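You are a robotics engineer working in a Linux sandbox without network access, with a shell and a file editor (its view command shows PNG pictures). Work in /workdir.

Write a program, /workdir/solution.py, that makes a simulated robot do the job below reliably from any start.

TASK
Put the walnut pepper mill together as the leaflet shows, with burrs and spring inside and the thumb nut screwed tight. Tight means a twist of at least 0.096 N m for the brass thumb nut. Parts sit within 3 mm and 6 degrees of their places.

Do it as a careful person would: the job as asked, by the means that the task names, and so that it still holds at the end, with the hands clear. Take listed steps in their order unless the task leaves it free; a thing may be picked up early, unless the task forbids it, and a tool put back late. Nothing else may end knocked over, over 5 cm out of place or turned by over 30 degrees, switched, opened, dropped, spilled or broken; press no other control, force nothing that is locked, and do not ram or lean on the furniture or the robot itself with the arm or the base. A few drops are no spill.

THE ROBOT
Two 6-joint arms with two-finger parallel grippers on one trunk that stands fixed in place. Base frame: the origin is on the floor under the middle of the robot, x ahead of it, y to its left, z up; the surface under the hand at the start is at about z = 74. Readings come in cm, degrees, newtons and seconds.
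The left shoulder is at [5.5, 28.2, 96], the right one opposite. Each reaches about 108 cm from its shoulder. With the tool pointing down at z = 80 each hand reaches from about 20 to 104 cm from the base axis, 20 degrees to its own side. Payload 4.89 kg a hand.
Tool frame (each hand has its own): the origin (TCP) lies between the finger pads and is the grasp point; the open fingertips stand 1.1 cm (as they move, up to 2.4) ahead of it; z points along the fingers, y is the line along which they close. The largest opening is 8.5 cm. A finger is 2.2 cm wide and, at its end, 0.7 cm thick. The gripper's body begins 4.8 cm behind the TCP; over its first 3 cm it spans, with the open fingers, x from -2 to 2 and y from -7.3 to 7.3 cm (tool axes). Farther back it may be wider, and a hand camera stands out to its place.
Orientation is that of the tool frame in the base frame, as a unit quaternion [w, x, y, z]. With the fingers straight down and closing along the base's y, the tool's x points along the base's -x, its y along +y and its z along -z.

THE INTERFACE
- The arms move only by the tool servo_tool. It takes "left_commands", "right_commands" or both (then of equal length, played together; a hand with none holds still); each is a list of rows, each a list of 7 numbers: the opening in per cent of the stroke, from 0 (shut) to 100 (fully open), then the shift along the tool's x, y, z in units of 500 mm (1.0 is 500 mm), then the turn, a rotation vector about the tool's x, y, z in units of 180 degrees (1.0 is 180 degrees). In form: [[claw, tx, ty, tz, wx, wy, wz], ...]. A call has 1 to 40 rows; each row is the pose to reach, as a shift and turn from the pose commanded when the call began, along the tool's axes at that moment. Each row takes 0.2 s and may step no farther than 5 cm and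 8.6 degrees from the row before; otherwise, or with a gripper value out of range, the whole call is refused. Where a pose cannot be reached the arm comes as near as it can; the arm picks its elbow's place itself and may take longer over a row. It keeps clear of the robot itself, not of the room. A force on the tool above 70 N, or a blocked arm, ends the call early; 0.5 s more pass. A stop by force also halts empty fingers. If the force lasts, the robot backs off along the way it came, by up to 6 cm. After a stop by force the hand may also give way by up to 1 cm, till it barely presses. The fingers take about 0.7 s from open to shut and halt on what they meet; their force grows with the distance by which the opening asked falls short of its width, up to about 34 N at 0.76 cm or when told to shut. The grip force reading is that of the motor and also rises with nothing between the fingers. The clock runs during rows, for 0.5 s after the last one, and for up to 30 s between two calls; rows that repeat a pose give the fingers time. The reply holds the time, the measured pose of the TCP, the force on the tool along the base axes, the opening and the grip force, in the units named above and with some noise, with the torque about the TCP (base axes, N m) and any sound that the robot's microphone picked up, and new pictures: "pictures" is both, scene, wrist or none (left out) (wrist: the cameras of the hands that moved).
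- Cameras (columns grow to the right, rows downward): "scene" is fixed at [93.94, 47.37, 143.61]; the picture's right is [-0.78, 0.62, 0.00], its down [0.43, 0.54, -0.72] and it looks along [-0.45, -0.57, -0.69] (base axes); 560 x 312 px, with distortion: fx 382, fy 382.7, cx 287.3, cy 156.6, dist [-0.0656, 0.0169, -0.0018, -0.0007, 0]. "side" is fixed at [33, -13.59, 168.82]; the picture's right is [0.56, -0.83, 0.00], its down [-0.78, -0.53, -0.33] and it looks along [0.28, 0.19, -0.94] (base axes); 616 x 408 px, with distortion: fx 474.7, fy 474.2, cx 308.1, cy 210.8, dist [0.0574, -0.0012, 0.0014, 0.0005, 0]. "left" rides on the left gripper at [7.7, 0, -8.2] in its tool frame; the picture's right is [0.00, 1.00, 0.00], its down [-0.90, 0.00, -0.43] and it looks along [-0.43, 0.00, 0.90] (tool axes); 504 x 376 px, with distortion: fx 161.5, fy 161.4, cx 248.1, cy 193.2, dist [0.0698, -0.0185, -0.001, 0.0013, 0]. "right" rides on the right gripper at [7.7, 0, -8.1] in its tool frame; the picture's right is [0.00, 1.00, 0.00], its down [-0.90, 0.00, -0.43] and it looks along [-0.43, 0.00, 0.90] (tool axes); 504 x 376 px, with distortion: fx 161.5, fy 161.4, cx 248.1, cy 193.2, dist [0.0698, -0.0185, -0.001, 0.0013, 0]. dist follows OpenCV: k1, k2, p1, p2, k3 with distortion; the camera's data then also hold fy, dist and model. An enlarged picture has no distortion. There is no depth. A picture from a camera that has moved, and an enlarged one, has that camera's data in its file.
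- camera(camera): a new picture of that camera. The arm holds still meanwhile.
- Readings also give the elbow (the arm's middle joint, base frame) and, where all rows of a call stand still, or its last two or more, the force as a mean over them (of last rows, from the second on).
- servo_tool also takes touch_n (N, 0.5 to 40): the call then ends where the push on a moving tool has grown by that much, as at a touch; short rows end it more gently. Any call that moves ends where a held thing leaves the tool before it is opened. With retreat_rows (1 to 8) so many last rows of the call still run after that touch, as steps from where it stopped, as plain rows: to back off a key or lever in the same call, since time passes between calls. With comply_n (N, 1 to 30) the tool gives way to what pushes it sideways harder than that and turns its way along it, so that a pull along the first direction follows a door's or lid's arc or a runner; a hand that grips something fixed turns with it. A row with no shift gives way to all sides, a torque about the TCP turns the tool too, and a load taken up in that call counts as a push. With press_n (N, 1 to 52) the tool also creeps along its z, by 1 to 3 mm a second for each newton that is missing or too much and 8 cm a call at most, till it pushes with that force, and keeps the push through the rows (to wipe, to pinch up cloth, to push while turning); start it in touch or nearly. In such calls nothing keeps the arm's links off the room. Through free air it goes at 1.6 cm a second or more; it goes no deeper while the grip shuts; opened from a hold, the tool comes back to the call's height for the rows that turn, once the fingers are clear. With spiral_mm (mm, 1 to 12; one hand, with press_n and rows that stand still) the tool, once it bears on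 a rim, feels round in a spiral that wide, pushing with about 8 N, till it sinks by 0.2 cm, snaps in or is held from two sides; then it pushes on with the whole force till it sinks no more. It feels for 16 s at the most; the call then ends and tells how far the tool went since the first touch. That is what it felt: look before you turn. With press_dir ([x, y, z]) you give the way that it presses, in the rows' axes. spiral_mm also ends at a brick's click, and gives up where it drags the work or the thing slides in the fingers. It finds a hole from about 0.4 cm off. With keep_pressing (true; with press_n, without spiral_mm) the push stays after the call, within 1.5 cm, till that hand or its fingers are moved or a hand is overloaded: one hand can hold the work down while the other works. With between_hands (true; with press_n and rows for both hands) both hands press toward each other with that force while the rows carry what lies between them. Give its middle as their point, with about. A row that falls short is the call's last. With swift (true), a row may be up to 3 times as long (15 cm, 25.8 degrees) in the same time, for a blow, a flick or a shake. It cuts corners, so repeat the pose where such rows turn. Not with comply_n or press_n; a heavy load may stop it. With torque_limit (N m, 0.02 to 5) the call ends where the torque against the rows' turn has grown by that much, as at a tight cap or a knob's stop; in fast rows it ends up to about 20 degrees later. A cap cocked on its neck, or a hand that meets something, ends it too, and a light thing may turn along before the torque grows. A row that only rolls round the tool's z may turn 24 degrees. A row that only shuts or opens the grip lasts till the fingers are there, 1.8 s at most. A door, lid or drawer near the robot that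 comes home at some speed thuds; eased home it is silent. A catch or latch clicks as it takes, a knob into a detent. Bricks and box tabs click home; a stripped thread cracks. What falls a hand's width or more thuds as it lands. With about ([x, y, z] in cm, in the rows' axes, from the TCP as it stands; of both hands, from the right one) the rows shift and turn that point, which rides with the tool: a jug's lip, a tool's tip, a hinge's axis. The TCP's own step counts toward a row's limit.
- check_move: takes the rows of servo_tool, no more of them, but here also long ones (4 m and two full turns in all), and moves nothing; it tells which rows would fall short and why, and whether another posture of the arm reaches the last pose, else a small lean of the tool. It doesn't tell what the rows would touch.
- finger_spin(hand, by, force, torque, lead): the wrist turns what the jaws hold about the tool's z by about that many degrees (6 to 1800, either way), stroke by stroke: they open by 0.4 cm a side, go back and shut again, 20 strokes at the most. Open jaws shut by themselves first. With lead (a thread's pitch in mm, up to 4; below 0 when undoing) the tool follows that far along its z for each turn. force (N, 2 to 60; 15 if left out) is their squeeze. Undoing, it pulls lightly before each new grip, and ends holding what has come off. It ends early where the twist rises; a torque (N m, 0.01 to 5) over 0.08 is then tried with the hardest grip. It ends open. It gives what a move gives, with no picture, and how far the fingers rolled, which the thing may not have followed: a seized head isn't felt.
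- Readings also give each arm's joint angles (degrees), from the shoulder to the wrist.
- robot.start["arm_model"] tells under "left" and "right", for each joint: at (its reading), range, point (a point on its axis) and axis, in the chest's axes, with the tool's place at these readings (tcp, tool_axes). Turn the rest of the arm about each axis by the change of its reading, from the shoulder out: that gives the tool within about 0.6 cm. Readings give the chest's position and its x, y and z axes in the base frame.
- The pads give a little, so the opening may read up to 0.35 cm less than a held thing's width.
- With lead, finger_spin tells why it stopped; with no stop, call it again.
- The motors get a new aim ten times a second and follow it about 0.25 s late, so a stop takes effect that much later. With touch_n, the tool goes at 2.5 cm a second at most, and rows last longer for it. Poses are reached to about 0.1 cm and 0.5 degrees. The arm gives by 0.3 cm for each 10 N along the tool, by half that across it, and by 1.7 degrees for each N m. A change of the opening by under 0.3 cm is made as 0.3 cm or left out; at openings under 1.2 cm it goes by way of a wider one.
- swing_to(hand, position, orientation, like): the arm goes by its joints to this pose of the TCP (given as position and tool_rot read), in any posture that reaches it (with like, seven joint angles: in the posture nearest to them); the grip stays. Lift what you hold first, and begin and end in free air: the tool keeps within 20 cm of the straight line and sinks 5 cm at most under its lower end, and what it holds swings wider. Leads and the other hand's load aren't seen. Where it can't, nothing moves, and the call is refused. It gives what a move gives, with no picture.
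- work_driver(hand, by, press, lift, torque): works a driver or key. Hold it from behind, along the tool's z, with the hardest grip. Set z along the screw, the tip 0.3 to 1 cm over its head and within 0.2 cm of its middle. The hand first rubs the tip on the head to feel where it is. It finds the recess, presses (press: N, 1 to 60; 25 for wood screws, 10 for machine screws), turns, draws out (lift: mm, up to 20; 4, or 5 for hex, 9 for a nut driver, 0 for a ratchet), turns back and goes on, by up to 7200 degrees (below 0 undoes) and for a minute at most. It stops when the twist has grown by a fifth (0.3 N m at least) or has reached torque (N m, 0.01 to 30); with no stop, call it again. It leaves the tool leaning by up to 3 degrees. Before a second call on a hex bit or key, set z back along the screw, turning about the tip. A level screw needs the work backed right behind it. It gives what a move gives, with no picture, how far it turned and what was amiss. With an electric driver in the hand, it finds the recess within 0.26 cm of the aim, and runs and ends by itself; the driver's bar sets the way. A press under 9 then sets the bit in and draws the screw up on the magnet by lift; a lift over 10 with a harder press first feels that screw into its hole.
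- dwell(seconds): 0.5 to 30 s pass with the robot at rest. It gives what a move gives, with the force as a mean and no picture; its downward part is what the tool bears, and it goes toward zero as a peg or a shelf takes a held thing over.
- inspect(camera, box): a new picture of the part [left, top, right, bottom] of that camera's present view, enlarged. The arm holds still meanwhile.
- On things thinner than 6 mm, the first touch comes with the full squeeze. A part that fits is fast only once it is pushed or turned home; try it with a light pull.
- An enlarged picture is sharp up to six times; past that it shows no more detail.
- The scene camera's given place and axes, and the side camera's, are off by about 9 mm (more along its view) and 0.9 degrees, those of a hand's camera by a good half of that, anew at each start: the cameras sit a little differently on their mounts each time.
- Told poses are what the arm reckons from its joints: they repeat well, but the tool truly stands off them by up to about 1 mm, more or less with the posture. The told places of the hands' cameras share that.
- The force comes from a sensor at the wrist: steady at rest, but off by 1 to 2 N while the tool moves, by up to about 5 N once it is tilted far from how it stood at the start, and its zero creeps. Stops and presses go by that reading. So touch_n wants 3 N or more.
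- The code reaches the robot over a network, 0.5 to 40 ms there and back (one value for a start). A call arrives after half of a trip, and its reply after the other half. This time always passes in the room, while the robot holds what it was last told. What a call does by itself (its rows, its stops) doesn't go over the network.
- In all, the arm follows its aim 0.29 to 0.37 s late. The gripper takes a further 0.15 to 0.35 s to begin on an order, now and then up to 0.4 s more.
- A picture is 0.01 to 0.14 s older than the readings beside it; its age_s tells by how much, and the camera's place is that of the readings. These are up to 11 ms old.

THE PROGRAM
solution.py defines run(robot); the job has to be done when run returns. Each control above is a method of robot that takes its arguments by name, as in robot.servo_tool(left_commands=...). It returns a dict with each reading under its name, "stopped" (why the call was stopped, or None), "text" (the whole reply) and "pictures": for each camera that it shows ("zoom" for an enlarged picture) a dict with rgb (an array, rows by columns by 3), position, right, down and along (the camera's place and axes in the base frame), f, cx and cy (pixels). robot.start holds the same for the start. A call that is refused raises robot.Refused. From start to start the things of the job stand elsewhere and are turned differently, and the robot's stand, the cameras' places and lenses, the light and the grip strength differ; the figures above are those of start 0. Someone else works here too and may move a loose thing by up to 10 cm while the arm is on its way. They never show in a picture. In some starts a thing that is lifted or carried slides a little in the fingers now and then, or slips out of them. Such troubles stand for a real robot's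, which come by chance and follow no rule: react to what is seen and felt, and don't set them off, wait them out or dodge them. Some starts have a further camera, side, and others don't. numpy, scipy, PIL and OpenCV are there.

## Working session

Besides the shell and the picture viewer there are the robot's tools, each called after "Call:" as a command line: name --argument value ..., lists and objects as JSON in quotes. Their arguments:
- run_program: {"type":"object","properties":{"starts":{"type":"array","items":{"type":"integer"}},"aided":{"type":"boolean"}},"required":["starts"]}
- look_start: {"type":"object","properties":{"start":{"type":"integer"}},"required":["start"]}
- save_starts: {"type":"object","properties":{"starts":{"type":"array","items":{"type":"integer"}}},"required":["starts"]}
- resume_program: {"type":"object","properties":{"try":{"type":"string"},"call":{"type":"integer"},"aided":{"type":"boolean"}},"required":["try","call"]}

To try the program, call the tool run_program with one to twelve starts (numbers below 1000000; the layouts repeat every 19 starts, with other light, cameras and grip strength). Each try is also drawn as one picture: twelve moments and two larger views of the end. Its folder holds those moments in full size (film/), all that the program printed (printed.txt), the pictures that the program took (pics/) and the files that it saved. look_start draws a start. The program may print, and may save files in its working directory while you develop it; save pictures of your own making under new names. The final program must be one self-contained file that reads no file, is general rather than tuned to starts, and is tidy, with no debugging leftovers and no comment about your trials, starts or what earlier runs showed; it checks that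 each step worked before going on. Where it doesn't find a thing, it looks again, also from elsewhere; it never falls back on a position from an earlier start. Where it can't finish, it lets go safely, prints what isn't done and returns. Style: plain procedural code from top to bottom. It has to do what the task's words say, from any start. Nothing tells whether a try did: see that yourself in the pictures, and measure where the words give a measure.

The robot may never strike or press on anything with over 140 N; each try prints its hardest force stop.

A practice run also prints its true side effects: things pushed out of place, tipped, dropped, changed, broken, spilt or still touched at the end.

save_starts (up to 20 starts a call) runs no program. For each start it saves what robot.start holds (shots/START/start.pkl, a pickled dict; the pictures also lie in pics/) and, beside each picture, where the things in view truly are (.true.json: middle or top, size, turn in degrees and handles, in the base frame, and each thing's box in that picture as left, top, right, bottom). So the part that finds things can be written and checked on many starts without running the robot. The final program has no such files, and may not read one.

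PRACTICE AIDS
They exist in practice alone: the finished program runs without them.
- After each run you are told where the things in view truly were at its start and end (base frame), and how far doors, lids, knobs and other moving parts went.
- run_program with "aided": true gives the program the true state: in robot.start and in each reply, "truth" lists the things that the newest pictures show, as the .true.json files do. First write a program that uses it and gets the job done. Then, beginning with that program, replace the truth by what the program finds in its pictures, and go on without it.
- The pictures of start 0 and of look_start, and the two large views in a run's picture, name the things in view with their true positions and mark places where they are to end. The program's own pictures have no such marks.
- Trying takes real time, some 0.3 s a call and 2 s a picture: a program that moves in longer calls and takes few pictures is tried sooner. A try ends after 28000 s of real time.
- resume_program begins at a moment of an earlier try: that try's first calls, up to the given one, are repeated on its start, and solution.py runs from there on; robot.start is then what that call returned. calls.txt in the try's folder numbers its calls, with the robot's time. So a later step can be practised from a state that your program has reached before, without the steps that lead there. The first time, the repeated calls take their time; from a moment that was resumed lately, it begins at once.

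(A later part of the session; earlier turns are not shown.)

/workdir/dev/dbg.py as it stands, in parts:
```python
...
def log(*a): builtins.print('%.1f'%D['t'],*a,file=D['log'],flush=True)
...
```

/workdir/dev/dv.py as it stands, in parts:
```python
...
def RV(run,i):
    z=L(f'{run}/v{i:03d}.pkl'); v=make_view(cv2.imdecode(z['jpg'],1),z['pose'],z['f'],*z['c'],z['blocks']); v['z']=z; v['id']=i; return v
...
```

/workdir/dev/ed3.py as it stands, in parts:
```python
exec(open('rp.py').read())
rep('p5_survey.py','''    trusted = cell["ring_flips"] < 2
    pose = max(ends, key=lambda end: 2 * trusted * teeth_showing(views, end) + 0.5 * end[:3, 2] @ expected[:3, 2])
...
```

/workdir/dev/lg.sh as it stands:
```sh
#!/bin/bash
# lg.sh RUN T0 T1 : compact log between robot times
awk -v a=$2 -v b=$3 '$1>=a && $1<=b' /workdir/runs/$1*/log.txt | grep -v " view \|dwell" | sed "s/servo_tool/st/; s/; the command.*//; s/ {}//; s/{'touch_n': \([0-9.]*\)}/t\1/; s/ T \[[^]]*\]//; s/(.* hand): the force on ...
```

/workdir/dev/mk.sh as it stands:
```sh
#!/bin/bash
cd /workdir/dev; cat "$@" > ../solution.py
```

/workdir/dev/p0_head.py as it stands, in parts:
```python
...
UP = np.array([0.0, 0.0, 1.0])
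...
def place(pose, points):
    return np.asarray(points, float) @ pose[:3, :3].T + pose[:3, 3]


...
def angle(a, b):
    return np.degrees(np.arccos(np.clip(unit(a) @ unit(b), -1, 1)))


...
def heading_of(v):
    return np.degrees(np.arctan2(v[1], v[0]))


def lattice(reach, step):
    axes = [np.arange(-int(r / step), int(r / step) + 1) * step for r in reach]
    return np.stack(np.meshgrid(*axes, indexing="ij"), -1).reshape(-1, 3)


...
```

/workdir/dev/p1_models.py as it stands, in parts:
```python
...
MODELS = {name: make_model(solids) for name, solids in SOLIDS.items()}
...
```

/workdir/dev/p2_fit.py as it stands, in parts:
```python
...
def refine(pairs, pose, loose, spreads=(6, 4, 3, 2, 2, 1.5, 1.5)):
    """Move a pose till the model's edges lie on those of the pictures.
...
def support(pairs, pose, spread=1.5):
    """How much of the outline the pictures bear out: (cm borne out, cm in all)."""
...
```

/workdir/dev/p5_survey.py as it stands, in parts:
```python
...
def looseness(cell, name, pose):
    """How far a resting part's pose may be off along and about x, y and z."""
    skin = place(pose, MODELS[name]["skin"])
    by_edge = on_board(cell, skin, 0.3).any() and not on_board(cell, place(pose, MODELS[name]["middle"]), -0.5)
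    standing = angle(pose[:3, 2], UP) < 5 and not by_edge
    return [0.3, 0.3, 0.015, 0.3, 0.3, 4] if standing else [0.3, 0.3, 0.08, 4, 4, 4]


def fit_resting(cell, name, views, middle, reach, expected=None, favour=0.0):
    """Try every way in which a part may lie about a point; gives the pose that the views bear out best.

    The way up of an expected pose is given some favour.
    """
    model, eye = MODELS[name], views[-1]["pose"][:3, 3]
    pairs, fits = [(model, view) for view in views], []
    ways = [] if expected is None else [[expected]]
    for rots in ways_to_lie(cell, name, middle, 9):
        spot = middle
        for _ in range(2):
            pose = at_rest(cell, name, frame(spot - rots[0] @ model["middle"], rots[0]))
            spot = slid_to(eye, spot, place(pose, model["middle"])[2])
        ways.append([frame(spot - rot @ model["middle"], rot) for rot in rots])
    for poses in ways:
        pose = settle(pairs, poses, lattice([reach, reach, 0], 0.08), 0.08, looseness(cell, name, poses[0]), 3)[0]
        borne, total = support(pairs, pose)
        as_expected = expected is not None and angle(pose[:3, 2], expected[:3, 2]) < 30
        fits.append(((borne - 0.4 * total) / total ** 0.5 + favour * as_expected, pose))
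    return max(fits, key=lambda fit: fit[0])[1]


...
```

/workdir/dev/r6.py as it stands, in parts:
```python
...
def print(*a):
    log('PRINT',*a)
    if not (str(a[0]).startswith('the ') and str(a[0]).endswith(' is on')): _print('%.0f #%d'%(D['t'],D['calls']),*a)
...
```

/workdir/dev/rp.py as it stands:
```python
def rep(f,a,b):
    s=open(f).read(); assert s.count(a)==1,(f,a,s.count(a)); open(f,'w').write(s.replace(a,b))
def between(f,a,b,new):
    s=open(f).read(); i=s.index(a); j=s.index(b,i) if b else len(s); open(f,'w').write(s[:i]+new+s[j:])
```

View /workdir/pics/s.png

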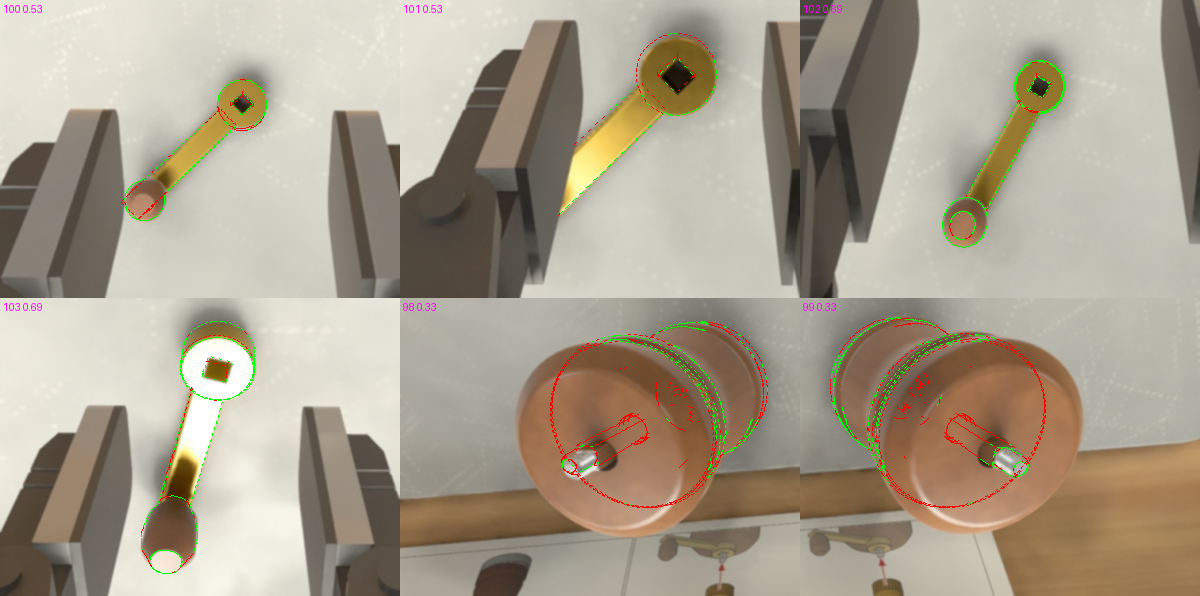

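```bash
cd /workdir/dev; cat > t34.py <<'E'
from dv import *
run='../runs/024_start39'; vs=[RV(run,100),RV(run,101)]; z=vs[1]['z']
cell=dict(board=z['board'],parts=dict(z['parts']),done=z['done'])
_s=settle
def settle(pairs,*a):
    p,q=_s(pairs,*a); b,t=support(pairs,p); print('%.2f'%q,'%.1f/%.1f'%(b,t),'score %.2f'%((b-.4*t)/t**.5),p[:3,3],p[:3,2],'%.0f'%heading_of(p[:3,0]),[np.round(support([x],p),1) for x in pairs]); return p,q
import dv; dv.settle=settle
e=cell['parts']['crank']; print(e[:3,3])
p=fit_resting(cell,'crank',vs,place(e,MODELS['crank']['middle']),.5,e,.15)
print(vs[0]['z']['truth']['crank'],vs[1]['z']['truth']['crank'])
for v in vs: print(settle([(MODELS['crank'],v)],[e],lattice([.5,.5,0],.08),.08,looseness(cell,'crank',e))[1])
print(z['lens'][:3,3]); 
E
python t34.py; grep -m4 "fit \[\] \[[135], [246]\]\|calibrate" ../runs/024_start39/log.txt
```

```text
[52.901  9.237 75.202]
0.43 26.1/60.4 score 0.25 [53.025  9.292 75.21 ] [0.001 0.001 1.   ] -34 [array([10.8, 35.6]), array([15.2, 24.8])]
0.43 26.2/60.4 score 0.26 [53.029  9.294 75.207] [ 0.001 -0.001  1.   ] -34 [array([10.7, 35.6]), array([15.5, 24.8])]
0.22 11.3/50.2 score -1.24 [56.72   6.577 76.008] [0.311 0.95  0.019] 162 [array([ 6.9, 30.7]), array([ 4.4, 19.5])]
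0.25 12.3/49.9 score -1.08 [56.921  6.934 76.012] [-0.702 -0.711 -0.046] 136 [array([ 7.7, 29.7]), array([ 4.7, 20.2])]
0.53 27.2/51.2 score 0.94 [52.894  9.25  76.477] [ 0.235  0.018 -0.972] -35 [array([16.3, 32. ]), array([10.9, 19.3])]
{'name': 'brass crank', 'centre': [55.0, 8.0, 76.3], 'size': [6.5, 1.7, 2.2], 'yaw': -33.0, 'tilt': 0, 'foot_top_z': [75.2, 77.4]} {'name': 'brass crank', 'centre': [55.0, 8.0, 76.3], 'size': [6.5, 1.7, 2.2], 'yaw': -33.0, 'tilt': 0, 'foot_top_z': [75.2, 77.4]}
0.67 24.0/35.6 score 1.63 [52.901  9.236 75.2  ] [-0.001  0.003  1.   ] -33 [array([24. , 35.6])]
0.6736267491615894
0.68 16.9/25.0 score 1.39 [53.036  9.288 75.202] [-0.     0.003  1.   ] -33 [array([16.9, 25. ])]
0.677085222824263
[ 7.567  0.495 -7.833]
6.7    fit [] [1, 2] 0.87 [ 0.21 -0.61 -0.27] z [ 0.01 -1.   -0.  ] yaw 0.5
6.7 == calibrate ['left'] -> True
8.2    fit [] [3, 4] 0.91 [ 0.08  0.09 -0.52] z [-0.   -1.   -0.01] yaw -0.3
8.2 == calibrate ['right'] -> True
```

```bash
cd /workdir/dev; cat > ed4.py <<'E'
exec(open('rp.py').read())
rep('p5_survey.py','''        pose = settle(pairs, poses, lattice([reach, reach, 0], 0.08), 0.08, looseness(cell, name, poses[0]), 3)[0]
        borne, total = support(pairs, pose)
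''','''        loose = looseness(cell, name, poses[0])
        joint = settle(pairs, poses, lattice([reach, reach, 0], 0.08), 0.08, loose, 3)[0]
        borne = total = 0
        for pair in pairs:
            pose = refine([pair], joint, loose) if len(pairs) > 1 else joint
            borne, total = np.add((borne, total), support([pair], pose))
''')
rep('p5_survey.py','''gives the pose that the views bear out best.

    The way up of an expected pose is given some favour.
''','''gives the best one as the last view shows it.

    The way up of an expected pose is given some favour.
''')
E
python ed4.py; cat > t35.py <<'E'
from dv import *
import re,dv
for run in sys.argv[1:]:
  for d in sorted(glob.glob(f'../runs/{run}*')):
    out=[]
    for l in open(d+'/log.txt'):
        m=re.search(r'rest (\w+) \[(\d+), (\d+)\] (\S+) \[([^\]]*)\] z \[([^\]]*)\]',l)
        if not m or m.group(1)=='mill': continue
        n=m.group(1); vs=[RV(d,int(m.group(2))),RV(d,int(m.group(3)))]; z=vs[1]['z']
        cell=dict(board=z['board'],parts=dict(z['parts']),done=z['done']); e=cell['parts'][n]
        p=fit_resting(cell,n,vs,place(e,MODELS[n]['middle']),.5,e,.15); t=z['truth'][n]
        old=np.array(m.group(5).split(),float); oz=np.array(m.group(6).split(),float)
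        tl=angle(p[:3,2],UP); bad=abs(tl-t['tilt'])>15 and not (n in('ring','spring') and abs(180-tl-t['tilt'])<15)
        err=(place(p,MODELS[n]['middle'])-t['centre'])[:2]
        share=np.divide(*support([(MODELS[n],vs[1])],p,2.5))
        if bad or np.hypot(*err)>.25 or share<.5 or np.linalg.norm(p[:2,3]-old[:2])>.1: print(d[8:],n,m.group(3),'BAD' if bad else '','tilt %.0f old %.0f true %d'%(tl,angle(oz,UP),t['tilt']),'err',err.round(2),'vs old',(p[:3,3]-old).round(2),'share %.2f'%share,flush=True)
        out.append(n)
    print(d,len(out),flush=True)
E
export OMP_NUM_THREADS=1; (python t35.py 021 > d1.txt 2>&1 &); timeout 550 python t35.py 024 > d2.txt 2>&1; cat d1.txt d2.txt
```

```text
../runs/021_start10 0
../runs/021_start11 0
../runs/021_start12 0
../runs/021_start16 0
../runs/021_start18 0
../runs/021_start5 0
../runs/024_start12 17
../runs/024_start18 9
024_start39 disc 52  tilt 1 old 1 true 0 err [ 5.22 -7.82] vs old [-0.02 -0.02  0.  ] share 0.04
024_start39 crank 101  tilt 0 old 166 true 0 err [ 0.02 -0.01] vs old [ 0.14  0.04 -1.27] share 0.78
../runs/024_start39 13
../runs/024_start41 8
../runs/024_start42 8
024_start44 ring 28  tilt 0 old 0 true 0 err [-4.7  2.1] vs old [0.02 0.03 0.  ] share 0.08
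../runs/024_start44 9
```

```bash
cd /workdir/dev; export OMP_NUM_THREADS=1; (timeout 300 python dry.py "[11,5]" 0 0 0 > d1.txt 2>&1 &) ; timeout 300 python dry.py "[16,12]" 0 0 0 > d2.txt 2>&1; sleep 10; cat d1.txt d2.txt; ./mk.sh p[0-9]_*.py dbg.py r6.py
```

```text
11 11 PRINT the mill is put together | t 930 calls 272 cpu 57 moves mill cone cone slips 0
      1 x !! room -0.82 right [67.271  9.556 77.259] cone w 2.3063541186066754
      1 x !! room -0.48 right [67.271  9.556 77.259] None w 3.5063541186066756
5 5 PRINT the mill is put together | t 922 calls 263 cpu 47 moves nut nut slips 0
      1 x !! room -2.30 right [62.587  1.508 77.334] nut w 2.0
      1 x !! room -1.90 right [62.587  1.508 77.334] None w 3.2
16 16 PRINT the mill is put together | t 877 calls 253 cpu 54 moves cone cone slips 0
12 12 PRINT the mill is put together | t 848 calls 242 cpu 48 moves ring slips 0
```

Call:
run_program --starts '[18,43,45,46,47,49,51,52,53,55]' --aided true

```text
start 18: the program ran to its end; ended at 1128 s after 425 calls; force stops 0; side effects: none; picture: runs/025_start18/film.png
truly, at the start (base frame, cm): mill foot middle [69.2, 7.9, 82.6], turned -57.0 degrees; white cone burr middle [43.7, 0.1, 74.8], turned -139.0 degrees; grey ring burr middle [55.6, 2.6, 76.1], turned 93.0 degrees; steel spring middle [73.6, -16.1, 76.4], turned -178.0 degrees; walnut barrel middle [40.5, 5.9, 76.7], turned -90.0 degrees; brass bearing disc middle [71.0, -2.3, 75.7], turned 113.0 degrees; walnut mill head middle [65.3, -13.6, 76.4], turned -73.0 degrees; brass crank middle [52.5, -36.6, 75.1], turned 159.0 degrees; brass thumb nut middle [51.9, -11.1, 76.1], turned -32.0 degrees; grey plastic board middle [60.8, -7.0, 74.6], turned -90.0 degrees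; pepper mill leaflet middle [87.6, -2.9, 87.3], turned -88.0 degrees
truly, at the end (base frame, cm): mill foot middle [69.3, 7.9, 82.6], turned -59.0 degrees; white cone burr middle [69.3, 7.9, 77.4], turned -150.0 degrees; grey ring burr middle [69.3, 7.9, 77.5], turned 32.0 degrees; steel spring middle [69.4, 7.8, 79.4], turned -47.0 degrees; walnut barrel middle [69.3, 7.9, 81.0], turned -126.0 degrees; brass bearing disc middle [69.3, 7.8, 85.3], turned 122.0 degrees; walnut mill head middle [69.3, 7.9, 87.0], turned -68.0 degrees; brass crank middle [68.1, 9.9, 89.3], turned 120.0 degrees; brass thumb nut middle [69.3, 7.9, 90.1], turned -3.0 degrees; herb rub tin middle [33.8, 56.5, 75.2], turned -79.0 degrees; brown gift box right inner wall middle [34.5, 65.8, 74.1], turned to -0.0 degrees (shut 90.0, open 0.0); brown gift box right back ear middle [42.3, 72.8, 74.1], turned to 0.0 degrees (shut 90.0, open 0.0); brown gift box right lid wing middle [50.2, 73.8, 74.1], turned to 0.0 degrees (shut 90.0, open 0.0); brown gift box right outer wall middle [34.5, 71.9, 74.1], turned to -0.0 degrees (shut 90.0, open 0.0)
truly, parts that move: window handle turns from 0 (shut) to 90 (open) degrees: 0 at the start, 0 to 0 on the way, 0 at the end; brown gift box right inner wall turns from 90 (shut) to 0 (open) degrees: -0 at the start, -0 to -0 on the way, -0 at the end; brown gift box right back ear turns from 90 (shut) to 0 (open) degrees: 0 at the start, 0 to 0 on the way, 0 at the end; brown gift box right lid wing turns from 90 (shut) to 0 (open) degrees: 0 at the start, 0 to 0 on the way, 0 at the end; brown gift box right outer wall turns from 90 (shut) to 0 (open) degrees: -0 at the start, -0 to -0 on the way, -0 at the end
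526 #234 the crank has slipped out of the fingers
1097 #412 the nut stands a twist of 0.19 N m
1128 #425 the mill is put together

start 43: the program ran to its end; ended at 2297 s after 734 calls; force stops 0; side effects: none; picture: runs/025_start43/film.png
truly, at the start (base frame, cm): mill foot middle [73.9, 13.2, 82.6], turned 138.0 degrees; white cone burr middle [59.0, -7.0, 76.0], turned -144.0 degrees; grey ring burr middle [50.1, -11.1, 74.9], turned -14.0 degrees; steel spring middle [73.3, -4.9, 76.4], turned 161.0 degrees; walnut barrel middle [65.8, 22.8, 79.6], turned 13.0 degrees; brass bearing disc middle [72.9, -28.0, 75.7], turned 5.0 degrees; walnut mill head middle [64.9, -21.7, 76.4], turned -101.0 degrees; brass crank middle [50.1, 7.5, 75.9], turned -163.0 degrees; brass thumb nut middle [48.2, -16.2, 74.9], turned -82.0 degrees; grey plastic board middle [65.8, -3.8, 74.6], turned -90.0 degrees
truly, at the end (base frame, cm): mill foot middle [62.7, 0.0, 82.6], turned 117.0 degrees; white cone burr middle [62.7, 0.0, 77.4], turned 28.0 degrees; grey ring burr middle [62.7, 0.0, 77.5], turned -108.0 degrees; steel spring middle [62.7, 0.1, 79.4], turned 173.0 degrees; walnut barrel middle [62.7, 0.0, 81.0], turned -16.0 degrees; brass bearing disc middle [62.7, 0.0, 85.3], turned 38.0 degrees; walnut mill head middle [62.7, 0.0, 87.0], turned -52.0 degrees; brass crank middle [64.9, 1.2, 89.3], turned 27.0 degrees; brass thumb nut middle [61.4, -11.5, 76.2], turned -26.0 degrees; herb rub tin middle [38.8, 61.5, 75.2], turned -79.0 degrees; brown gift box right inner wall middle [39.5, 70.8, 74.1], turned to -0.0 degrees (shut 90.0, open 0.0); brown gift box right wall top middle [39.5, 73.8, 74.1], turned to -0.0 degrees (shut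 90.0, open 0.0); brown gift box right outer wall middle [39.5, 76.9, 74.1], turned to -0.0 degrees (shut 90.0, open 0.0); brown gift box right back ear middle [47.3, 77.8, 74.1], turned to 0.0 degrees (shut 90.0, open 0.0)
truly, parts that move: brown gift box right inner wall turns from 90 (shut) to 0 (open) degrees: -0 at the start, -0 to -0 on the way, -0 at the end; brown gift box right wall top turns from 90 (shut) to 0 (open) degrees: -0 at the start, -0 to -0 on the way, -0 at the end; brown gift box right outer wall turns from 90 (shut) to 0 (open) degrees: -0 at the start, -0 to -0 on the way, -0 at the end; brown gift box right back ear turns from 90 (shut) to 0 (open) degrees: 0 at the start, 0 to 0 on the way, 0 at the end
240 #96 the ring can't be brought down to its seat with this grip
281 #112 the right hand has no free way
340 #126 the right hand has no free way
395 #140 the right hand has no free way
578 #200 the spring has slipped out of the fingers
1114 #449 the nut is not where it should be
1204 #475 the nut is not where it should be
1320 #510 the nut is not where it should be
1446 #544 the nut is not where it should be
1538 #574 no hand can get at the nut
1607 #589 no hand can get at the nut
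1679 #605 no hand can get at the nut
1753 #621 no hand can get at the nut
1825 #637 no hand can get at the nut
1897 #653 no hand can get at the nut
1970 #669 no hand can get at the nut
2043 #685 no hand can get at the nut
2116 #701 no hand can get at the nut
2188 #717 no hand can get at the nut
2263 #733 the nut could not be put on
2297 #734 not done: nut

start 45: the program ran to its end; ended at 825 s after 310 calls; force stops 0; side effects: none; picture: runs/025_start45/film.png
truly, at the start (base frame, cm): mill foot middle [76.2, 4.6, 82.6], turned 22.0 degrees; white cone burr middle [49.8, -13.1, 74.8], turned -70.0 degrees; grey ring burr middle [58.7, -8.6, 76.1], turned -114.0 degrees; steel spring middle [78.2, -10.8, 76.4], turned 86.0 degrees; walnut barrel middle [59.8, 10.9, 79.6], turned 165.0 degrees; brass bearing disc middle [76.7, -28.6, 75.7], turned -76.0 degrees; walnut mill head middle [71.0, -5.7, 76.4], turned -170.0 degrees; brass crank middle [57.3, -21.7, 76.3], turned 0.0 degrees; brass thumb nut middle [50.1, -0.9, 74.9], turned -71.0 degrees; grey plastic board middle [65.8, -12.0, 74.6], turned -90.0 degrees; pepper mill leaflet middle [91.4, -14.2, 87.3], turned -90.0 degrees; herb rub tin middle [38.8, 51.5, 75.2], turned -79.0 degrees
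truly, at the end (base frame, cm): mill foot middle [76.4, 4.6, 82.6], turned 26.0 degrees; white cone burr middle [76.5, 4.6, 77.4], turned -154.0 degrees; grey ring burr middle [76.4, 4.6, 77.5], turned 99.0 degrees; steel spring middle [76.5, 4.6, 79.4], turned -159.0 degrees; walnut barrel middle [76.4, 4.6, 81.0], turned 145.0 degrees; brass bearing disc middle [76.4, 4.7, 85.3], turned -168.0 degrees; walnut mill head middle [76.4, 4.7, 87.0], turned -124.0 degrees; brass crank middle [77.5, 2.5, 89.3], turned -64.0 degrees; brass thumb nut middle [76.4, 4.6, 90.1], turned -166.0 degrees; herb rub tin middle [38.8, 51.5, 75.2], turned -79.0 degrees; brown gift box right inner wall middle [39.5, 60.8, 74.1], turned to -0.0 degrees (shut 90.0, open 0.0); brown gift box right wall top middle [39.5, 63.8, 74.1], turned to -0.0 degrees (shut 90.0, open 0.0); brown gift box right back ear middle [47.3, 67.8, 74.1], turned to 0.0 degrees (shut 90.0, open 0.0); brown gift box right outer wall middle [39.5, 66.9, 74.1], turned to -0.0 degrees (shut 90.0, open 0.0); brown gift box right lid wing middle [55.2, 68.8, 74.1], turned to 0.0 degrees (shut 90.0, open 0.0); brown gift box right front ear middle [31.7, 67.8, 74.1], turned to -0.0 degrees (shut 90.0, open 0.0)
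truly, parts that move: brown gift box right inner wall turns from 90 (shut) to 0 (open) degrees: -0 at the start, -0 to -0 on the way, -0 at the end; brown gift box right wall top turns from 90 (shut) to 0 (open) degrees: -0 at the start, -0 to -0 on the way, -0 at the end; brown gift box right back ear turns from 90 (shut) to 0 (open) degrees: 0 at the start, 0 to 0 on the way, 0 at the end; brown gift box right outer wall turns from 90 (shut) to 0 (open) degrees: -0 at the start, -0 to -0 on the way, -0 at the end; brown gift box right lid wing turns from 90 (shut) to 0 (open) degrees: 0 at the start, 0 to 0 on the way, 0 at the end; brown gift box right front ear turns from 90 (shut) to 0 (open) degrees: -0 at the start, -0 to -0 on the way, -0 at the end
792 #297 the nut stands a twist of 0.20 N m
825 #310 the mill is put together

start 46: the program ran to its end; ended at 1111 s after 480 calls; force stops 0; side effects: none; picture: runs/025_start46/film.png
truly, at the start (base frame, cm): mill foot middle [57.7, -2.4, 82.6], turned 165.0 degrees; white cone burr middle [48.9, 10.2, 76.0], turned 178.0 degrees; grey ring burr middle [49.4, 1.1, 76.1], turned 149.0 degrees; steel spring middle [69.5, -5.6, 76.4], turned 84.0 degrees; walnut barrel middle [57.9, 23.5, 79.6], turned 128.0 degrees; brass bearing disc middle [65.3, 10.6, 75.7], turned 68.0 degrees; walnut mill head middle [62.2, -21.0, 76.4], turned 57.0 degrees; brass crank middle [45.6, -11.9, 76.0], turned 155.0 degrees; brass thumb nut middle [44.2, 5.0, 74.9], turned 77.0 degrees; grey plastic board middle [60.8, 3.0, 74.6], turned -90.0 degrees; pepper mill leaflet middle [87.6, 3.4, 87.3], turned -90.0 degrees
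truly, at the end (base frame, cm): mill foot middle [57.9, -2.5, 82.6], turned 163.0 degrees; white cone burr middle [57.9, -2.5, 77.4], turned 73.0 degrees; grey ring burr middle [58.0, -2.5, 77.5], turned 163.0 degrees; steel spring middle [58.0, -2.5, 79.4], turned 120.0 degrees; walnut barrel middle [57.9, -2.5, 81.0], turned 84.0 degrees; brass bearing disc middle [57.9, -2.5, 85.3], turned 64.0 degrees; walnut mill head middle [57.9, -2.4, 87.0], turned 72.0 degrees; brass crank middle [57.2, -4.7, 89.3], turned -107.0 degrees; brass thumb nut middle [57.9, -2.5, 90.1], turned 9.0 degrees; herb rub tin middle [33.8, 66.5, 75.2], turned -79.0 degrees; brown gift box right inner wall middle [34.5, 75.8, 74.1], turned to -0.0 degrees (shut 90.0, open 0.0)
truly, parts that move: brown gift box right inner wall turns from 90 (shut) to 0 (open) degrees: -0 at the start, -0 to -0 on the way, -0 at the end
181 #71 the ring has slipped out of the fingers
339 #134 the spring has slipped out of the fingers
1080 #467 the nut stands a twist of 0.15 N m
1110 #480 the mill is put together

start 47: the program ran to its end; ended at 1269 s after 502 calls; force stops 0; side effects: none; picture: runs/025_start47/film.png
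truly, at the start (base frame, cm): mill foot middle [66.1, -15.3, 82.6], turned -157.0 degrees; white cone burr middle [58.2, 12.8, 76.0], turned 68.0 degrees; grey ring burr middle [64.3, 14.0, 76.1], turned -90.0 degrees; steel spring middle [80.9, -20.0, 76.4], turned -21.0 degrees; walnut barrel middle [73.3, 22.8, 79.6], turned -17.0 degrees; brass bearing disc middle [78.8, -0.5, 75.7], turned -140.0 degrees; walnut mill head middle [80.9, -14.3, 76.4], turned -96.0 degrees; brass crank middle [55.7, -24.6, 76.0], turned 11.0 degrees; brass thumb nut middle [57.2, -8.9, 76.1], turned -122.0 degrees; grey plastic board middle [70.8, -2.0, 74.6], turned -90.0 degrees
truly, at the end (base frame, cm): mill foot middle [66.0, -15.2, 82.6], turned -161.0 degrees; white cone burr middle [66.0, -15.2, 77.4], turned 110.0 degrees; grey ring burr middle [66.0, -15.2, 77.5], turned 8.0 degrees; steel spring middle [66.0, -15.2, 79.4], turned -94.0 degrees; walnut barrel middle [66.0, -15.1, 81.0], turned -147.0 degrees; brass bearing disc middle [66.0, -15.2, 85.3], turned -152.0 degrees; walnut mill head middle [66.0, -15.1, 87.0], turned -107.0 degrees; brass crank middle [68.3, -14.4, 89.3], turned 18.0 degrees; brass thumb nut middle [66.0, -15.2, 90.1], turned 156.0 degrees; herb rub tin middle [43.8, 61.5, 75.2], turned -79.0 degrees; brown gift box right inner wall middle [44.5, 70.8, 74.1], turned to -0.0 degrees (shut 90.0, open 0.0); brown gift box right wall top middle [44.5, 73.8, 74.1], turned to -0.0 degrees (shut 90.0, open 0.0); brown gift box right outer wall middle [44.5, 76.9, 74.1], turned to -0.0 degrees (shut 90.0, open 0.0); brown gift box right back ear middle [52.2, 77.8, 74.1], turned to 0.0 degrees (shut 90.0, open 0.0)
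truly, parts that move: brown gift box right inner wall turns from 90 (shut) to 0 (open) degrees: -0 at the start, -0 to -0 on the way, -0 at the end; brown gift box right wall top turns from 90 (shut) to 0 (open) degrees: -0 at the start, -0 to -0 on the way, -0 at the end; brown gift box right outer wall turns from 90 (shut) to 0 (open) degrees: -0 at the start, -0 to -0 on the way, -0 at the end; brown gift box right back ear turns from 90 (shut) to 0 (open) degrees: 0 at the start, 0 to 0 on the way, 0 at the end
98 #36 the cone is not where it should be
339 #134 the spring has slipped out of the fingers
489 #197 the barrel has slipped out of the fingers
696 #276 the disc has slipped out of the fingers
1239 #489 the nut stands a twist of 0.20 N m
1269 #502 the mill is put together

start 49: the program ran to its end; ended at 980 s after 373 calls; force stops 0; side effects: none; picture: runs/025_start49/film.png
truly, at the start (base frame, cm): mill foot middle [84.1, 18.8, 82.6], turned -72.0 degrees; white cone burr middle [60.3, -6.9, 74.9], turned -79.0 degrees; grey ring burr middle [60.2, 7.1, 75.5], turned -56.0 degrees; steel spring middle [89.6, -10.2, 76.4], turned 11.0 degrees; walnut barrel middle [73.5, 27.5, 79.6], turned 123.0 degrees; brass bearing disc middle [78.4, 3.7, 75.7], turned 24.0 degrees; walnut mill head middle [81.5, -17.9, 76.4], turned -56.0 degrees; brass crank middle [65.1, -21.2, 76.3], turned -175.0 degrees; brass thumb nut middle [66.6, 0.7, 76.1], turned 119.0 degrees; grey plastic board middle [75.8, 3.0, 74.6], turned -90.0 degrees
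truly, at the end (base frame, cm): mill foot middle [68.7, -9.0, 82.6], turned 92.0 degrees; white cone burr middle [68.8, -9.0, 77.4], turned -88.0 degrees; grey ring burr middle [68.7, -9.0, 77.5], turned -89.0 degrees; steel spring middle [68.8, -9.0, 79.4], turned 159.0 degrees; walnut barrel middle [68.8, -9.0, 81.0], turned 79.0 degrees; brass bearing disc middle [68.8, -9.0, 85.3], turned -34.0 degrees; walnut mill head middle [68.7, -9.0, 87.0], turned -55.0 degrees; brass crank middle [71.2, -9.0, 89.3], turned 0.0 degrees; brass thumb nut middle [68.7, -9.0, 90.1], turned 78.0 degrees; herb rub tin middle [48.8, 66.5, 75.2], turned -79.0 degrees; brown gift box right inner wall middle [49.5, 75.8, 74.1], turned to -0.0 degrees (shut 90.0, open 0.0)
truly, parts that move: brown gift box right inner wall turns from 90 (shut) to 0 (open) degrees: -0 at the start, -0 to -0 on the way, -0 at the end
949 #360 the nut stands a twist of 0.19 N m
980 #373 the mill is put together

start 51: the program ran to its end; ended at 1136 s after 434 calls; force stops 0; side effects: none; picture: runs/025_start51/film.png
truly, at the start (base frame, cm): mill foot middle [83.2, 11.7, 82.6], turned 102.0 degrees; white cone burr middle [65.8, 12.4, 76.0], turned 35.0 degrees; grey ring burr middle [59.6, 10.3, 74.9], turned -33.0 degrees; steel spring middle [74.3, 6.3, 76.4], turned -49.0 degrees; walnut barrel middle [66.9, 20.8, 79.6], turned -176.0 degrees; brass bearing disc middle [85.5, -7.2, 75.7], turned 108.0 degrees; walnut mill head middle [75.1, -10.6, 76.4], turned 174.0 degrees; brass crank middle [63.9, 1.0, 76.3], turned -153.0 degrees; brass thumb nut middle [59.2, -8.4, 74.9], turned 23.0 degrees; grey plastic board middle [75.8, -2.0, 74.6], turned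 -90.0 degrees; herb rub tin middle [48.8, 61.5, 75.2], turned -79.0 degrees; pepper mill leaflet middle [101.5, -5.4, 87.3], turned -89.0 degrees
truly, at the end (base frame, cm): mill foot middle [82.9, 11.9, 82.6], turned 105.0 degrees; white cone burr middle [82.9, 11.9, 77.4], turned -76.0 degrees; grey ring burr middle [82.9, 11.9, 77.5], turned 57.0 degrees; steel spring middle [83.0, 11.8, 79.4], turned 158.0 degrees; walnut barrel middle [82.9, 11.9, 81.0], turned -40.0 degrees; brass bearing disc middle [83.0, 11.9, 85.3], turned 69.0 degrees; walnut mill head middle [83.0, 12.0, 87.0], turned -176.0 degrees; brass crank middle [85.3, 12.6, 89.3], turned 14.0 degrees; brass thumb nut middle [82.9, 11.9, 90.1], turned 6.0 degrees; herb rub tin middle [48.8, 61.5, 75.2], turned -79.0 degrees; brown gift box right inner wall middle [49.5, 70.8, 74.1], turned to -0.0 degrees (shut 90.0, open 0.0); brown gift box right wall top middle [49.5, 73.8, 74.1], turned to -0.0 degrees (shut 90.0, open 0.0); brown gift box right outer wall middle [49.5, 76.9, 74.1], turned to -0.0 degrees (shut 90.0, open 0.0); brown gift box right front ear middle [41.7, 77.8, 74.1], turned to -0.0 degrees (shut 90.0, open 0.0)
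truly, parts that move: brown gift box right inner wall turns from 90 (shut) to 0 (open) degrees: -0 at the start, -0 to -0 on the way, -0 at the end; brown gift box right wall top turns from 90 (shut) to 0 (open) degrees: -0 at the start, -0 to -0 on the way, -0 at the end; brown gift box right outer wall turns from 90 (shut) to 0 (open) degrees: -0 at the start, -0 to -0 on the way, -0 at the end; brown gift box right front ear turns from 90 (shut) to 0 (open) degrees: -0 at the start, -0 to -0 on the way, -0 at the end
413 #181 the disc has slipped out of the fingers
447 #194 the disc is not where it should be
621 #266 the head has slipped out of the fingers
1107 #421 the nut stands a twist of 0.26 N m
1136 #434 the mill is put together

start 52: the program ran to its end; ended at 1023 s after 392 calls; force stops 0; side effects: none; picture: runs/025_start52/film.png
truly, at the start (base frame, cm): mill foot middle [67.3, 3.0, 82.6], turned -90.0 degrees; white cone burr middle [53.6, 4.7, 74.8], turned -14.0 degrees; grey ring burr middle [58.4, 15.0, 76.1], turned -164.0 degrees; steel spring middle [79.4, 6.9, 76.4], turned 69.0 degrees; walnut barrel middle [79.1, 28.9, 79.6], turned 49.0 degrees; brass bearing disc middle [82.1, -1.4, 75.7], turned -158.0 degrees; walnut mill head middle [79.1, -16.6, 76.4], turned 56.0 degrees; brass crank middle [56.7, -10.5, 76.3], turned 27.0 degrees; brass thumb nut middle [65.7, -12.4, 76.1], turned -113.0 degrees; grey plastic board middle [70.8, 3.0, 74.6], turned -90.0 degrees
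truly, at the end (base frame, cm): mill foot middle [67.0, 3.1, 82.6], turned -94.0 degrees; white cone burr middle [66.9, 3.0, 77.4], turned 175.0 degrees; grey ring burr middle [66.9, 3.0, 77.5], turned -107.0 degrees; steel spring middle [66.9, 3.0, 79.4], turned 34.0 degrees; walnut barrel middle [66.9, 3.0, 81.0], turned 29.0 degrees; brass bearing disc middle [66.9, 3.0, 85.3], turned -148.0 degrees; walnut mill head middle [66.9, 3.1, 87.0], turned 78.0 degrees; brass crank middle [69.3, 2.9, 89.3], turned -5.0 degrees; brass thumb nut middle [67.0, 3.1, 90.1], turned -84.0 degrees; herb rub tin middle [43.8, 66.5, 75.2], turned -79.0 degrees; brown gift box right inner wall middle [44.5, 75.8, 74.1], turned to -0.0 degrees (shut 90.0, open 0.0)
truly, parts that move: brown gift box right inner wall turns from 90 (shut) to 0 (open) degrees: -0 at the start, -0 to -0 on the way, -0 at the end
408 #192 the head has slipped out of the fingers
501 #225 the head has slipped out of the fingers
991 #379 the nut stands a twist of 0.19 N m
1023 #392 the mill is put together

start 53: the program ran to its end; ended at 809 s after 340 calls; force stops 0; side effects: none; picture: runs/025_start53/film.png
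truly, at the start (base frame, cm): mill foot middle [63.1, -13.1, 82.6], turned -54.0 degrees; white cone burr middle [52.9, -2.8, 76.0], turned -55.0 degrees; grey ring burr middle [54.6, -11.7, 76.1], turned -68.0 degrees; steel spring middle [76.3, -3.2, 76.4], turned 97.0 degrees; walnut barrel middle [64.6, 6.7, 79.6], turned -132.0 degrees; brass bearing disc middle [71.1, -18.1, 75.7], turned -91.0 degrees; walnut mill head middle [70.6, -39.9, 76.4], turned -58.0 degrees; brass crank middle [52.6, -17.4, 76.3], turned 30.0 degrees; brass thumb nut middle [57.6, -25.5, 76.1], turned -30.0 degrees; grey plastic board middle [65.8, -12.0, 74.6], turned -90.0 degrees
truly, at the end (base frame, cm): mill foot middle [63.0, -13.2, 82.6], turned -51.0 degrees; white cone burr middle [63.0, -13.2, 77.4], turned -51.0 degrees; grey ring burr middle [63.0, -13.3, 77.5], turned -150.0 degrees; steel spring middle [63.0, -13.2, 79.4], turned -12.0 degrees; walnut barrel middle [63.0, -13.2, 81.0], turned -152.0 degrees; brass bearing disc middle [63.0, -13.2, 85.3], turned -94.0 degrees; walnut mill head middle [63.0, -13.2, 87.0], turned -34.0 degrees; brass crank middle [64.8, -11.7, 89.3], turned 39.0 degrees; brass thumb nut middle [63.0, -13.2, 90.1], turned -19.0 degrees; herb rub tin middle [38.8, 51.5, 75.2], turned -79.0 degrees; brown gift box right inner wall middle [39.5, 60.8, 74.1], turned to -0.0 degrees (shut 90.0, open 0.0); brown gift box right wall top middle [39.5, 63.8, 74.1], turned to -0.0 degrees (shut 90.0, open 0.0); brown gift box right back ear middle [47.2, 67.8, 74.1], turned to 0.0 degrees (shut 90.0, open 0.0); brown gift box right outer wall middle [39.5, 66.9, 74.1], turned to -0.0 degrees (shut 90.0, open 0.0); brown gift box right lid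 wing middle [55.2, 68.8, 74.1], turned to 0.0 degrees (shut 90.0, open 0.0); brown gift box right front ear middle [31.7, 67.8, 74.1], turned to -0.0 degrees (shut 90.0, open 0.0)
truly, parts that move: brown gift box right inner wall turns from 90 (shut) to 0 (open) degrees: -0 at the start, -0 to -0 on the way, -0 at the end; brown gift box right wall top turns from 90 (shut) to 0 (open) degrees: -0 at the start, -0 to -0 on the way, -0 at the end; brown gift box right back ear turns from 90 (shut) to 0 (open) degrees: 0 at the start, 0 to 0 on the way, 0 at the end; brown gift box right outer wall turns from 90 (shut) to 0 (open) degrees: -0 at the start, -0 to -0 on the way, -0 at the end; brown gift box right lid wing turns from 90 (shut) to 0 (open) degrees: 0 at the start, 0 to 0 on the way, 0 at the end; brown gift box right front ear turns from 90 (shut) to 0 (open) degrees: -0 at the start, -0 to -0 on the way, -0 at the end
778 #327 the nut stands a twist of 0.21 N m
809 #340 the mill is put together

start 55: the program ran to its end; ended at 1389 s after 532 calls; force stops 0; side effects: none; picture: runs/025_start55/film.png
truly, at the start (base frame, cm): mill foot middle [61.7, -4.2, 82.6], turned -69.0 degrees; white cone burr middle [58.4, -15.9, 76.0], turned 2.0 degrees; grey ring burr middle [52.6, -6.6, 76.1], turned -118.0 degrees; steel spring middle [66.5, -14.7, 76.4], turned 73.0 degrees; walnut barrel middle [56.8, 23.4, 79.6], turned 77.0 degrees; brass bearing disc middle [72.8, 1.1, 75.7], turned -23.0 degrees; walnut mill head middle [72.9, -22.0, 76.4], turned -54.0 degrees; brass crank middle [54.9, -18.2, 76.3], turned 95.0 degrees; brass thumb nut middle [55.0, 14.0, 76.1], turned -123.0 degrees; grey plastic board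 middle [65.8, -2.0, 74.6], turned -90.0 degrees
truly, at the end (base frame, cm): mill foot middle [61.8, -4.1, 82.6], turned -69.0 degrees; white cone burr middle [61.8, -4.1, 77.4], turned -70.0 degrees; grey ring burr middle [61.8, -4.0, 77.5], turned 156.0 degrees; steel spring middle [61.8, -4.1, 79.4], turned 38.0 degrees; walnut barrel middle [61.8, -4.0, 81.0], turned 32.0 degrees; brass bearing disc middle [61.7, -4.0, 85.3], turned -1.0 degrees; walnut mill head middle [61.7, -4.0, 87.0], turned -33.0 degrees; brass crank middle [64.0, -3.3, 89.3], turned 18.0 degrees; brass thumb nut middle [61.8, -4.1, 90.1], turned -150.0 degrees; herb rub tin middle [38.8, 61.5, 75.2], turned -79.0 degrees; brown gift box right inner wall middle [39.5, 70.8, 74.1], turned to -0.0 degrees (shut 90.0, open 0.0); brown gift box right wall top middle [39.5, 73.8, 74.1], turned to -0.0 degrees (shut 90.0, open 0.0); brown gift box right outer wall middle [39.5, 76.9, 74.1], turned to -0.0 degrees (shut 90.0, open 0.0); brown gift box right back ear middle [47.3, 77.8, 74.1], turned to 0.0 degrees (shut 90.0, open 0.0)
truly, parts that move: brown gift box right inner wall turns from 90 (shut) to 0 (open) degrees: -0 at the start, -0 to -0 on the way, -0 at the end; brown gift box right wall top turns from 90 (shut) to 0 (open) degrees: -0 at the start, -0 to -0 on the way, -0 at the end; brown gift box right outer wall turns from 90 (shut) to 0 (open) degrees: -0 at the start, -0 to -0 on the way, -0 at the end; brown gift box right back ear turns from 90 (shut) to 0 (open) degrees: 0 at the start, 0 to 0 on the way, 0 at the end
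89 #31 the cone is not where it should be
199 #64 the cone is not to be made out between the fingers
355 #109 the cone is not where it should be
454 #141 the fingers met something on their way to the cone
1357 #519 the nut stands a twist of 0.20 N m
1389 #532 the mill is put together
```

```bash
cd /workdir/dev; cp -r p[0-9]_*.py /tmp/ 2>/dev/null; mkdir -p old2; cp p[0-9]_*.py old2/; ./lg.sh 025_start43 190 400 200 | grep -v "guesses" | cut -c1-170; cat > ck.py <<'E'
import pickle,glob,sys
import numpy as np
r,n=sys.argv[1:3]; show=sys.argv[3:] or [n]
for f in sorted(glob.glob(f'/workdir/runs/{r}/ck_{n}_*.pkl'),key=lambda s:int(s.split('_')[-1][:-4])):
    c,t=pickle.load(open(f,'rb'))
    for m in show:
        p=c['parts'].get('mill' if m=='foot' else m)
        print(f.split('/')[-1],m,t[m]['centre'],t[m]['tilt'],t[m]['yaw'],'| believed',None if p is None else (p[:3,3].round(1),p[:3,2].round(2)))
E
python ck.py 025_start43 nut
```

```text
196.7 #75 st left 17 t10 [63.46  0.66 79.28] F [-0.1, -1.0, -2.8] w 5.53 j7 43.5  
200.8 #76 st left 17 t3.5 [63.43  0.67 77.74] F [-0.5, -1.1, -3.5] w 5.53 j7 43.4  
202.5 #77 st left 3 [63.43  0.67 77.74] F [-0.3, -0.7, -0.5] w 6.8 j7 43.4  
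205.8 #78 st left 13 [63.43  0.65 94.3 ] F [-0.1, -0.8, -0.2] w 6.8 j7 43.5  
205.8 == shift ['mill'] -> None
205.8 checkpoint ring 78
205.8 == stands_well [] -> True
209.6 #79 st left 1 [63.42  0.68 94.39] F [0.3, -0.6, 0.0] w 6.8 j7 43.5  
213.3 #80 st left 15 [ 46.03  46.03 105.15] F [-0.8, -0.2, -0.1] w 6.8 j7 -25.3  
216.2 #81 st right 11 [ 50.26 -10.9   94.45] F [-0.1, 0.4, -0.2] w 4.84 j7 4.2  
216.2    rest ring [30] 0.71 [ 50.06 -11.02  74.  ] z [-0. -0.  1.] yaw 0.0
216.2 teeth 0
216.2 teeth 0
218.7 #83 st right 3 [ 50.39 -11.02  94.47] F [-0.3, 0.2, 0.2] w 4.84 j7 15.2  
225.2 #84 st right 16 t10 [ 50.33 -11.05  80.2 ] F [-0.6, 0.9, 0.5] w 4.8 j7 15.2  
225.2    rest ring [30, 31] 0.68 [ 50.18 -11.05  73.87] z [-0.05  0.    1.  ] yaw 0.5
225.2 teeth 1.0
225.2 teeth 0
227.4 #86 st right 2 [ 50.28 -11.05  79.32] F [-0.4, 1.3, 0.7] w 4.8 j7 15.6  
229.5 #87 st right 7 t6 [ 50.28 -11.05  76.77] F [-1.0, 1.3, 0.6] w 4.8 j7 15.6  
231.2 #88 st right 3 [ 50.28 -11.06  76.77] F [-1.0, 1.1, 0.5] w 3.08 j7 15.6  
232.9 #89 st right 5 [ 50.37 -10.98  79.26] F [-0.2, 1.2, -1.0] w 3.08 j7 15.6  
232.9    fit ['ring'] [32] 0.78 [-0.99  0.01  2.67] z [ 0.42 -0.01 -0.91] yaw 179.1
232.9    fit ['ring'] [32] 0.79 [-0.97  0.01  2.67] z [ 0.41 -0.01 -0.91] yaw -179.7
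236.6 #91 st right 11 [ 50.32 -11.04  94.88] F [-0.3, 0.3, -1.0] w 3.08 j7 15.6  
238.3 #92 st right 5 [67.58 -8.65 94.85] F [-0.3, 0.8, -0.5] w 3.08 j7 31.2  
240.0 #94 st right 4 [71.8   2.66 94.81] F [-0.4, -0.2, -0.3] w 3.08 j7 37.8  
240.0    fit ['mill'] [33, 34] 0.61 [62.78  0.23 75.16] z [0. 0. 1.] yaw -153.7
240.0    fit ['ring'] [35] 0.81 [-0.97  0.01  2.67] z [ 0.41 -0.01 -0.91] yaw 179.5
240.0    fit ['ring'] [35] 0.81 [-0.97  0.01  2.67] z [ 0.41 -0.01 -0.91] yaw 179.6
240.0 PRINT the ring can't be brought down to its seat with this grip
241.9 #97 st right 1 [71.83  2.65 95.36] F [1.0, 0.6, -0.9] w 3.08 j7 37.8  
245.8 #98 st right 16 [ 45.98 -46.04 105.18] F [0.3, 1.0, -1.1] w 3.08 j7 -25.3  
248.7 #99 st left 11 [ 63.23  12.08 107.14] F [-0.5, 0.1, 0.0] w 8.48 j7 15.7  
281.0 #106 st left 8 [ 62.75 -15.12 107.24] F [-0.4, -0.4, 0.1] w 8.48 j7 35.6  
281.0 PRINT the right hand has no free way
311.9 #113 st left 8 [ 63.26  12.1  107.21] F [-0.7, -0.6, -0.3] w 8.48 j7 15.5  
339.8 #120 st left 8 [ 62.74 -15.16 107.22] F [-0.4, 0.6, -0.2] w 8.48 j7 35.6  
339.8 PRINT the right hand has no free way
368.4 #127 st left 8 [ 63.23  12.15 107.18] F [-0.7, -0.3, 0.2] w 8.48 j7 15.5  
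395.2 #134 st left 8 [ 62.77 -15.09 107.22] F [-0.6, 0.4, -0.2] w 8.48 j7 35.6  
395.2 PRINT the right hand has no free way
ck_nut_429.pkl nut [48.2, -16.2, 74.9] 166 -82.0 | believed (array([ 48. , -16. ,  75.9]), array([ 0.08, -0.1 , -0.99]))
ck_nut_447.pkl nut [61.4, -11.5, 76.2] 141 -26.0 | believed (array([ 61. , -14.9,  76.2]), array([-0.12,  0.99, -0.  ]))
ck_nut_470.pkl nut [61.4, -11.5, 76.2] 141 -26.0 | believed (array([ 61.4, -11.1,  75.2]), array([-0., -0.,  1.]))
ck_nut_497.pkl nut [61.4, -11.5, 76.2] 141 -26.0 | believed (array([ 61.4, -11.1,  75.2]), array([-0., -0.,  1.]))
ck_nut_502.pkl nut [61.4, -11.5, 76.2] 141 -26.0 | believed (array([ 61.8, -10.7,  76.2]), array([-0.59, -0.8 ,  0.11]))
ck_nut_540.pkl nut [61.4, -11.5, 76.2] 141 -26.0 | believed (array([69.8,  6.5, 76.1]), array([-0.37,  0.92,  0.1 ]))
ck_nut_574.pkl nut [61.4, -11.5, 76.2] 141 -26.0 | believed (array([65.8, -0.1, 76.1]), array([ 0.49, -0.87,  0.07]))
ck_nut_589.pkl nut [61.4, -11.5, 76.2] 141 -26.0 | believed (array([65.8, -0.1, 76.1]), array([ 0.49, -0.87,  0.07]))
ck_nut_605.pkl nut [61.4, -11.5, 76.2] 141 -26.0 | believed (array([65.8, -0.1, 76.1]), array([ 0.49, -0.87,  0.07]))
ck_nut_621.pkl nut [61.4, -11.5, 76.2] 141 -26.0 | believed (array([65.8, -0.1, 76.1]), array([ 0.49, -0.87,  0.07]))
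ck_nut_637.pkl nut [61.4, -11.5, 76.2] 141 -26.0 | believed (array([65.8, -0.1, 76.1]), array([ 0.49, -0.87,  0.07]))
ck_nut_653.pkl nut [61.4, -11.5, 76.2] 141 -26.0 | believed (array([65.8, -0.1, 76.1]), array([ 0.49, -0.87,  0.07]))
ck_nut_669.pkl nut [61.4, -11.5, 76.2] 141 -26.0 | believed (array([65.8, -0.1, 76.1]), array([ 0.49, -0.87,  0.07]))
ck_nut_685.pkl nut [61.4, -11.5, 76.2] 141 -26.0 | believed (array([65.8, -0.1, 76.1]), array([ 0.49, -0.87,  0.07]))
ck_nut_701.pkl nut [61.4, -11.5, 76.2] 141 -26.0 | believed (array([65.8, -0.1, 76.1]), array([ 0.49, -0.87,  0.07]))
ck_nut_717.pkl nut [61.4, -11.5, 76.2] 141 -26.0 | believed (array([65.8, -0.1, 76.1]), array([ 0.49, -0.87,  0.07]))
```

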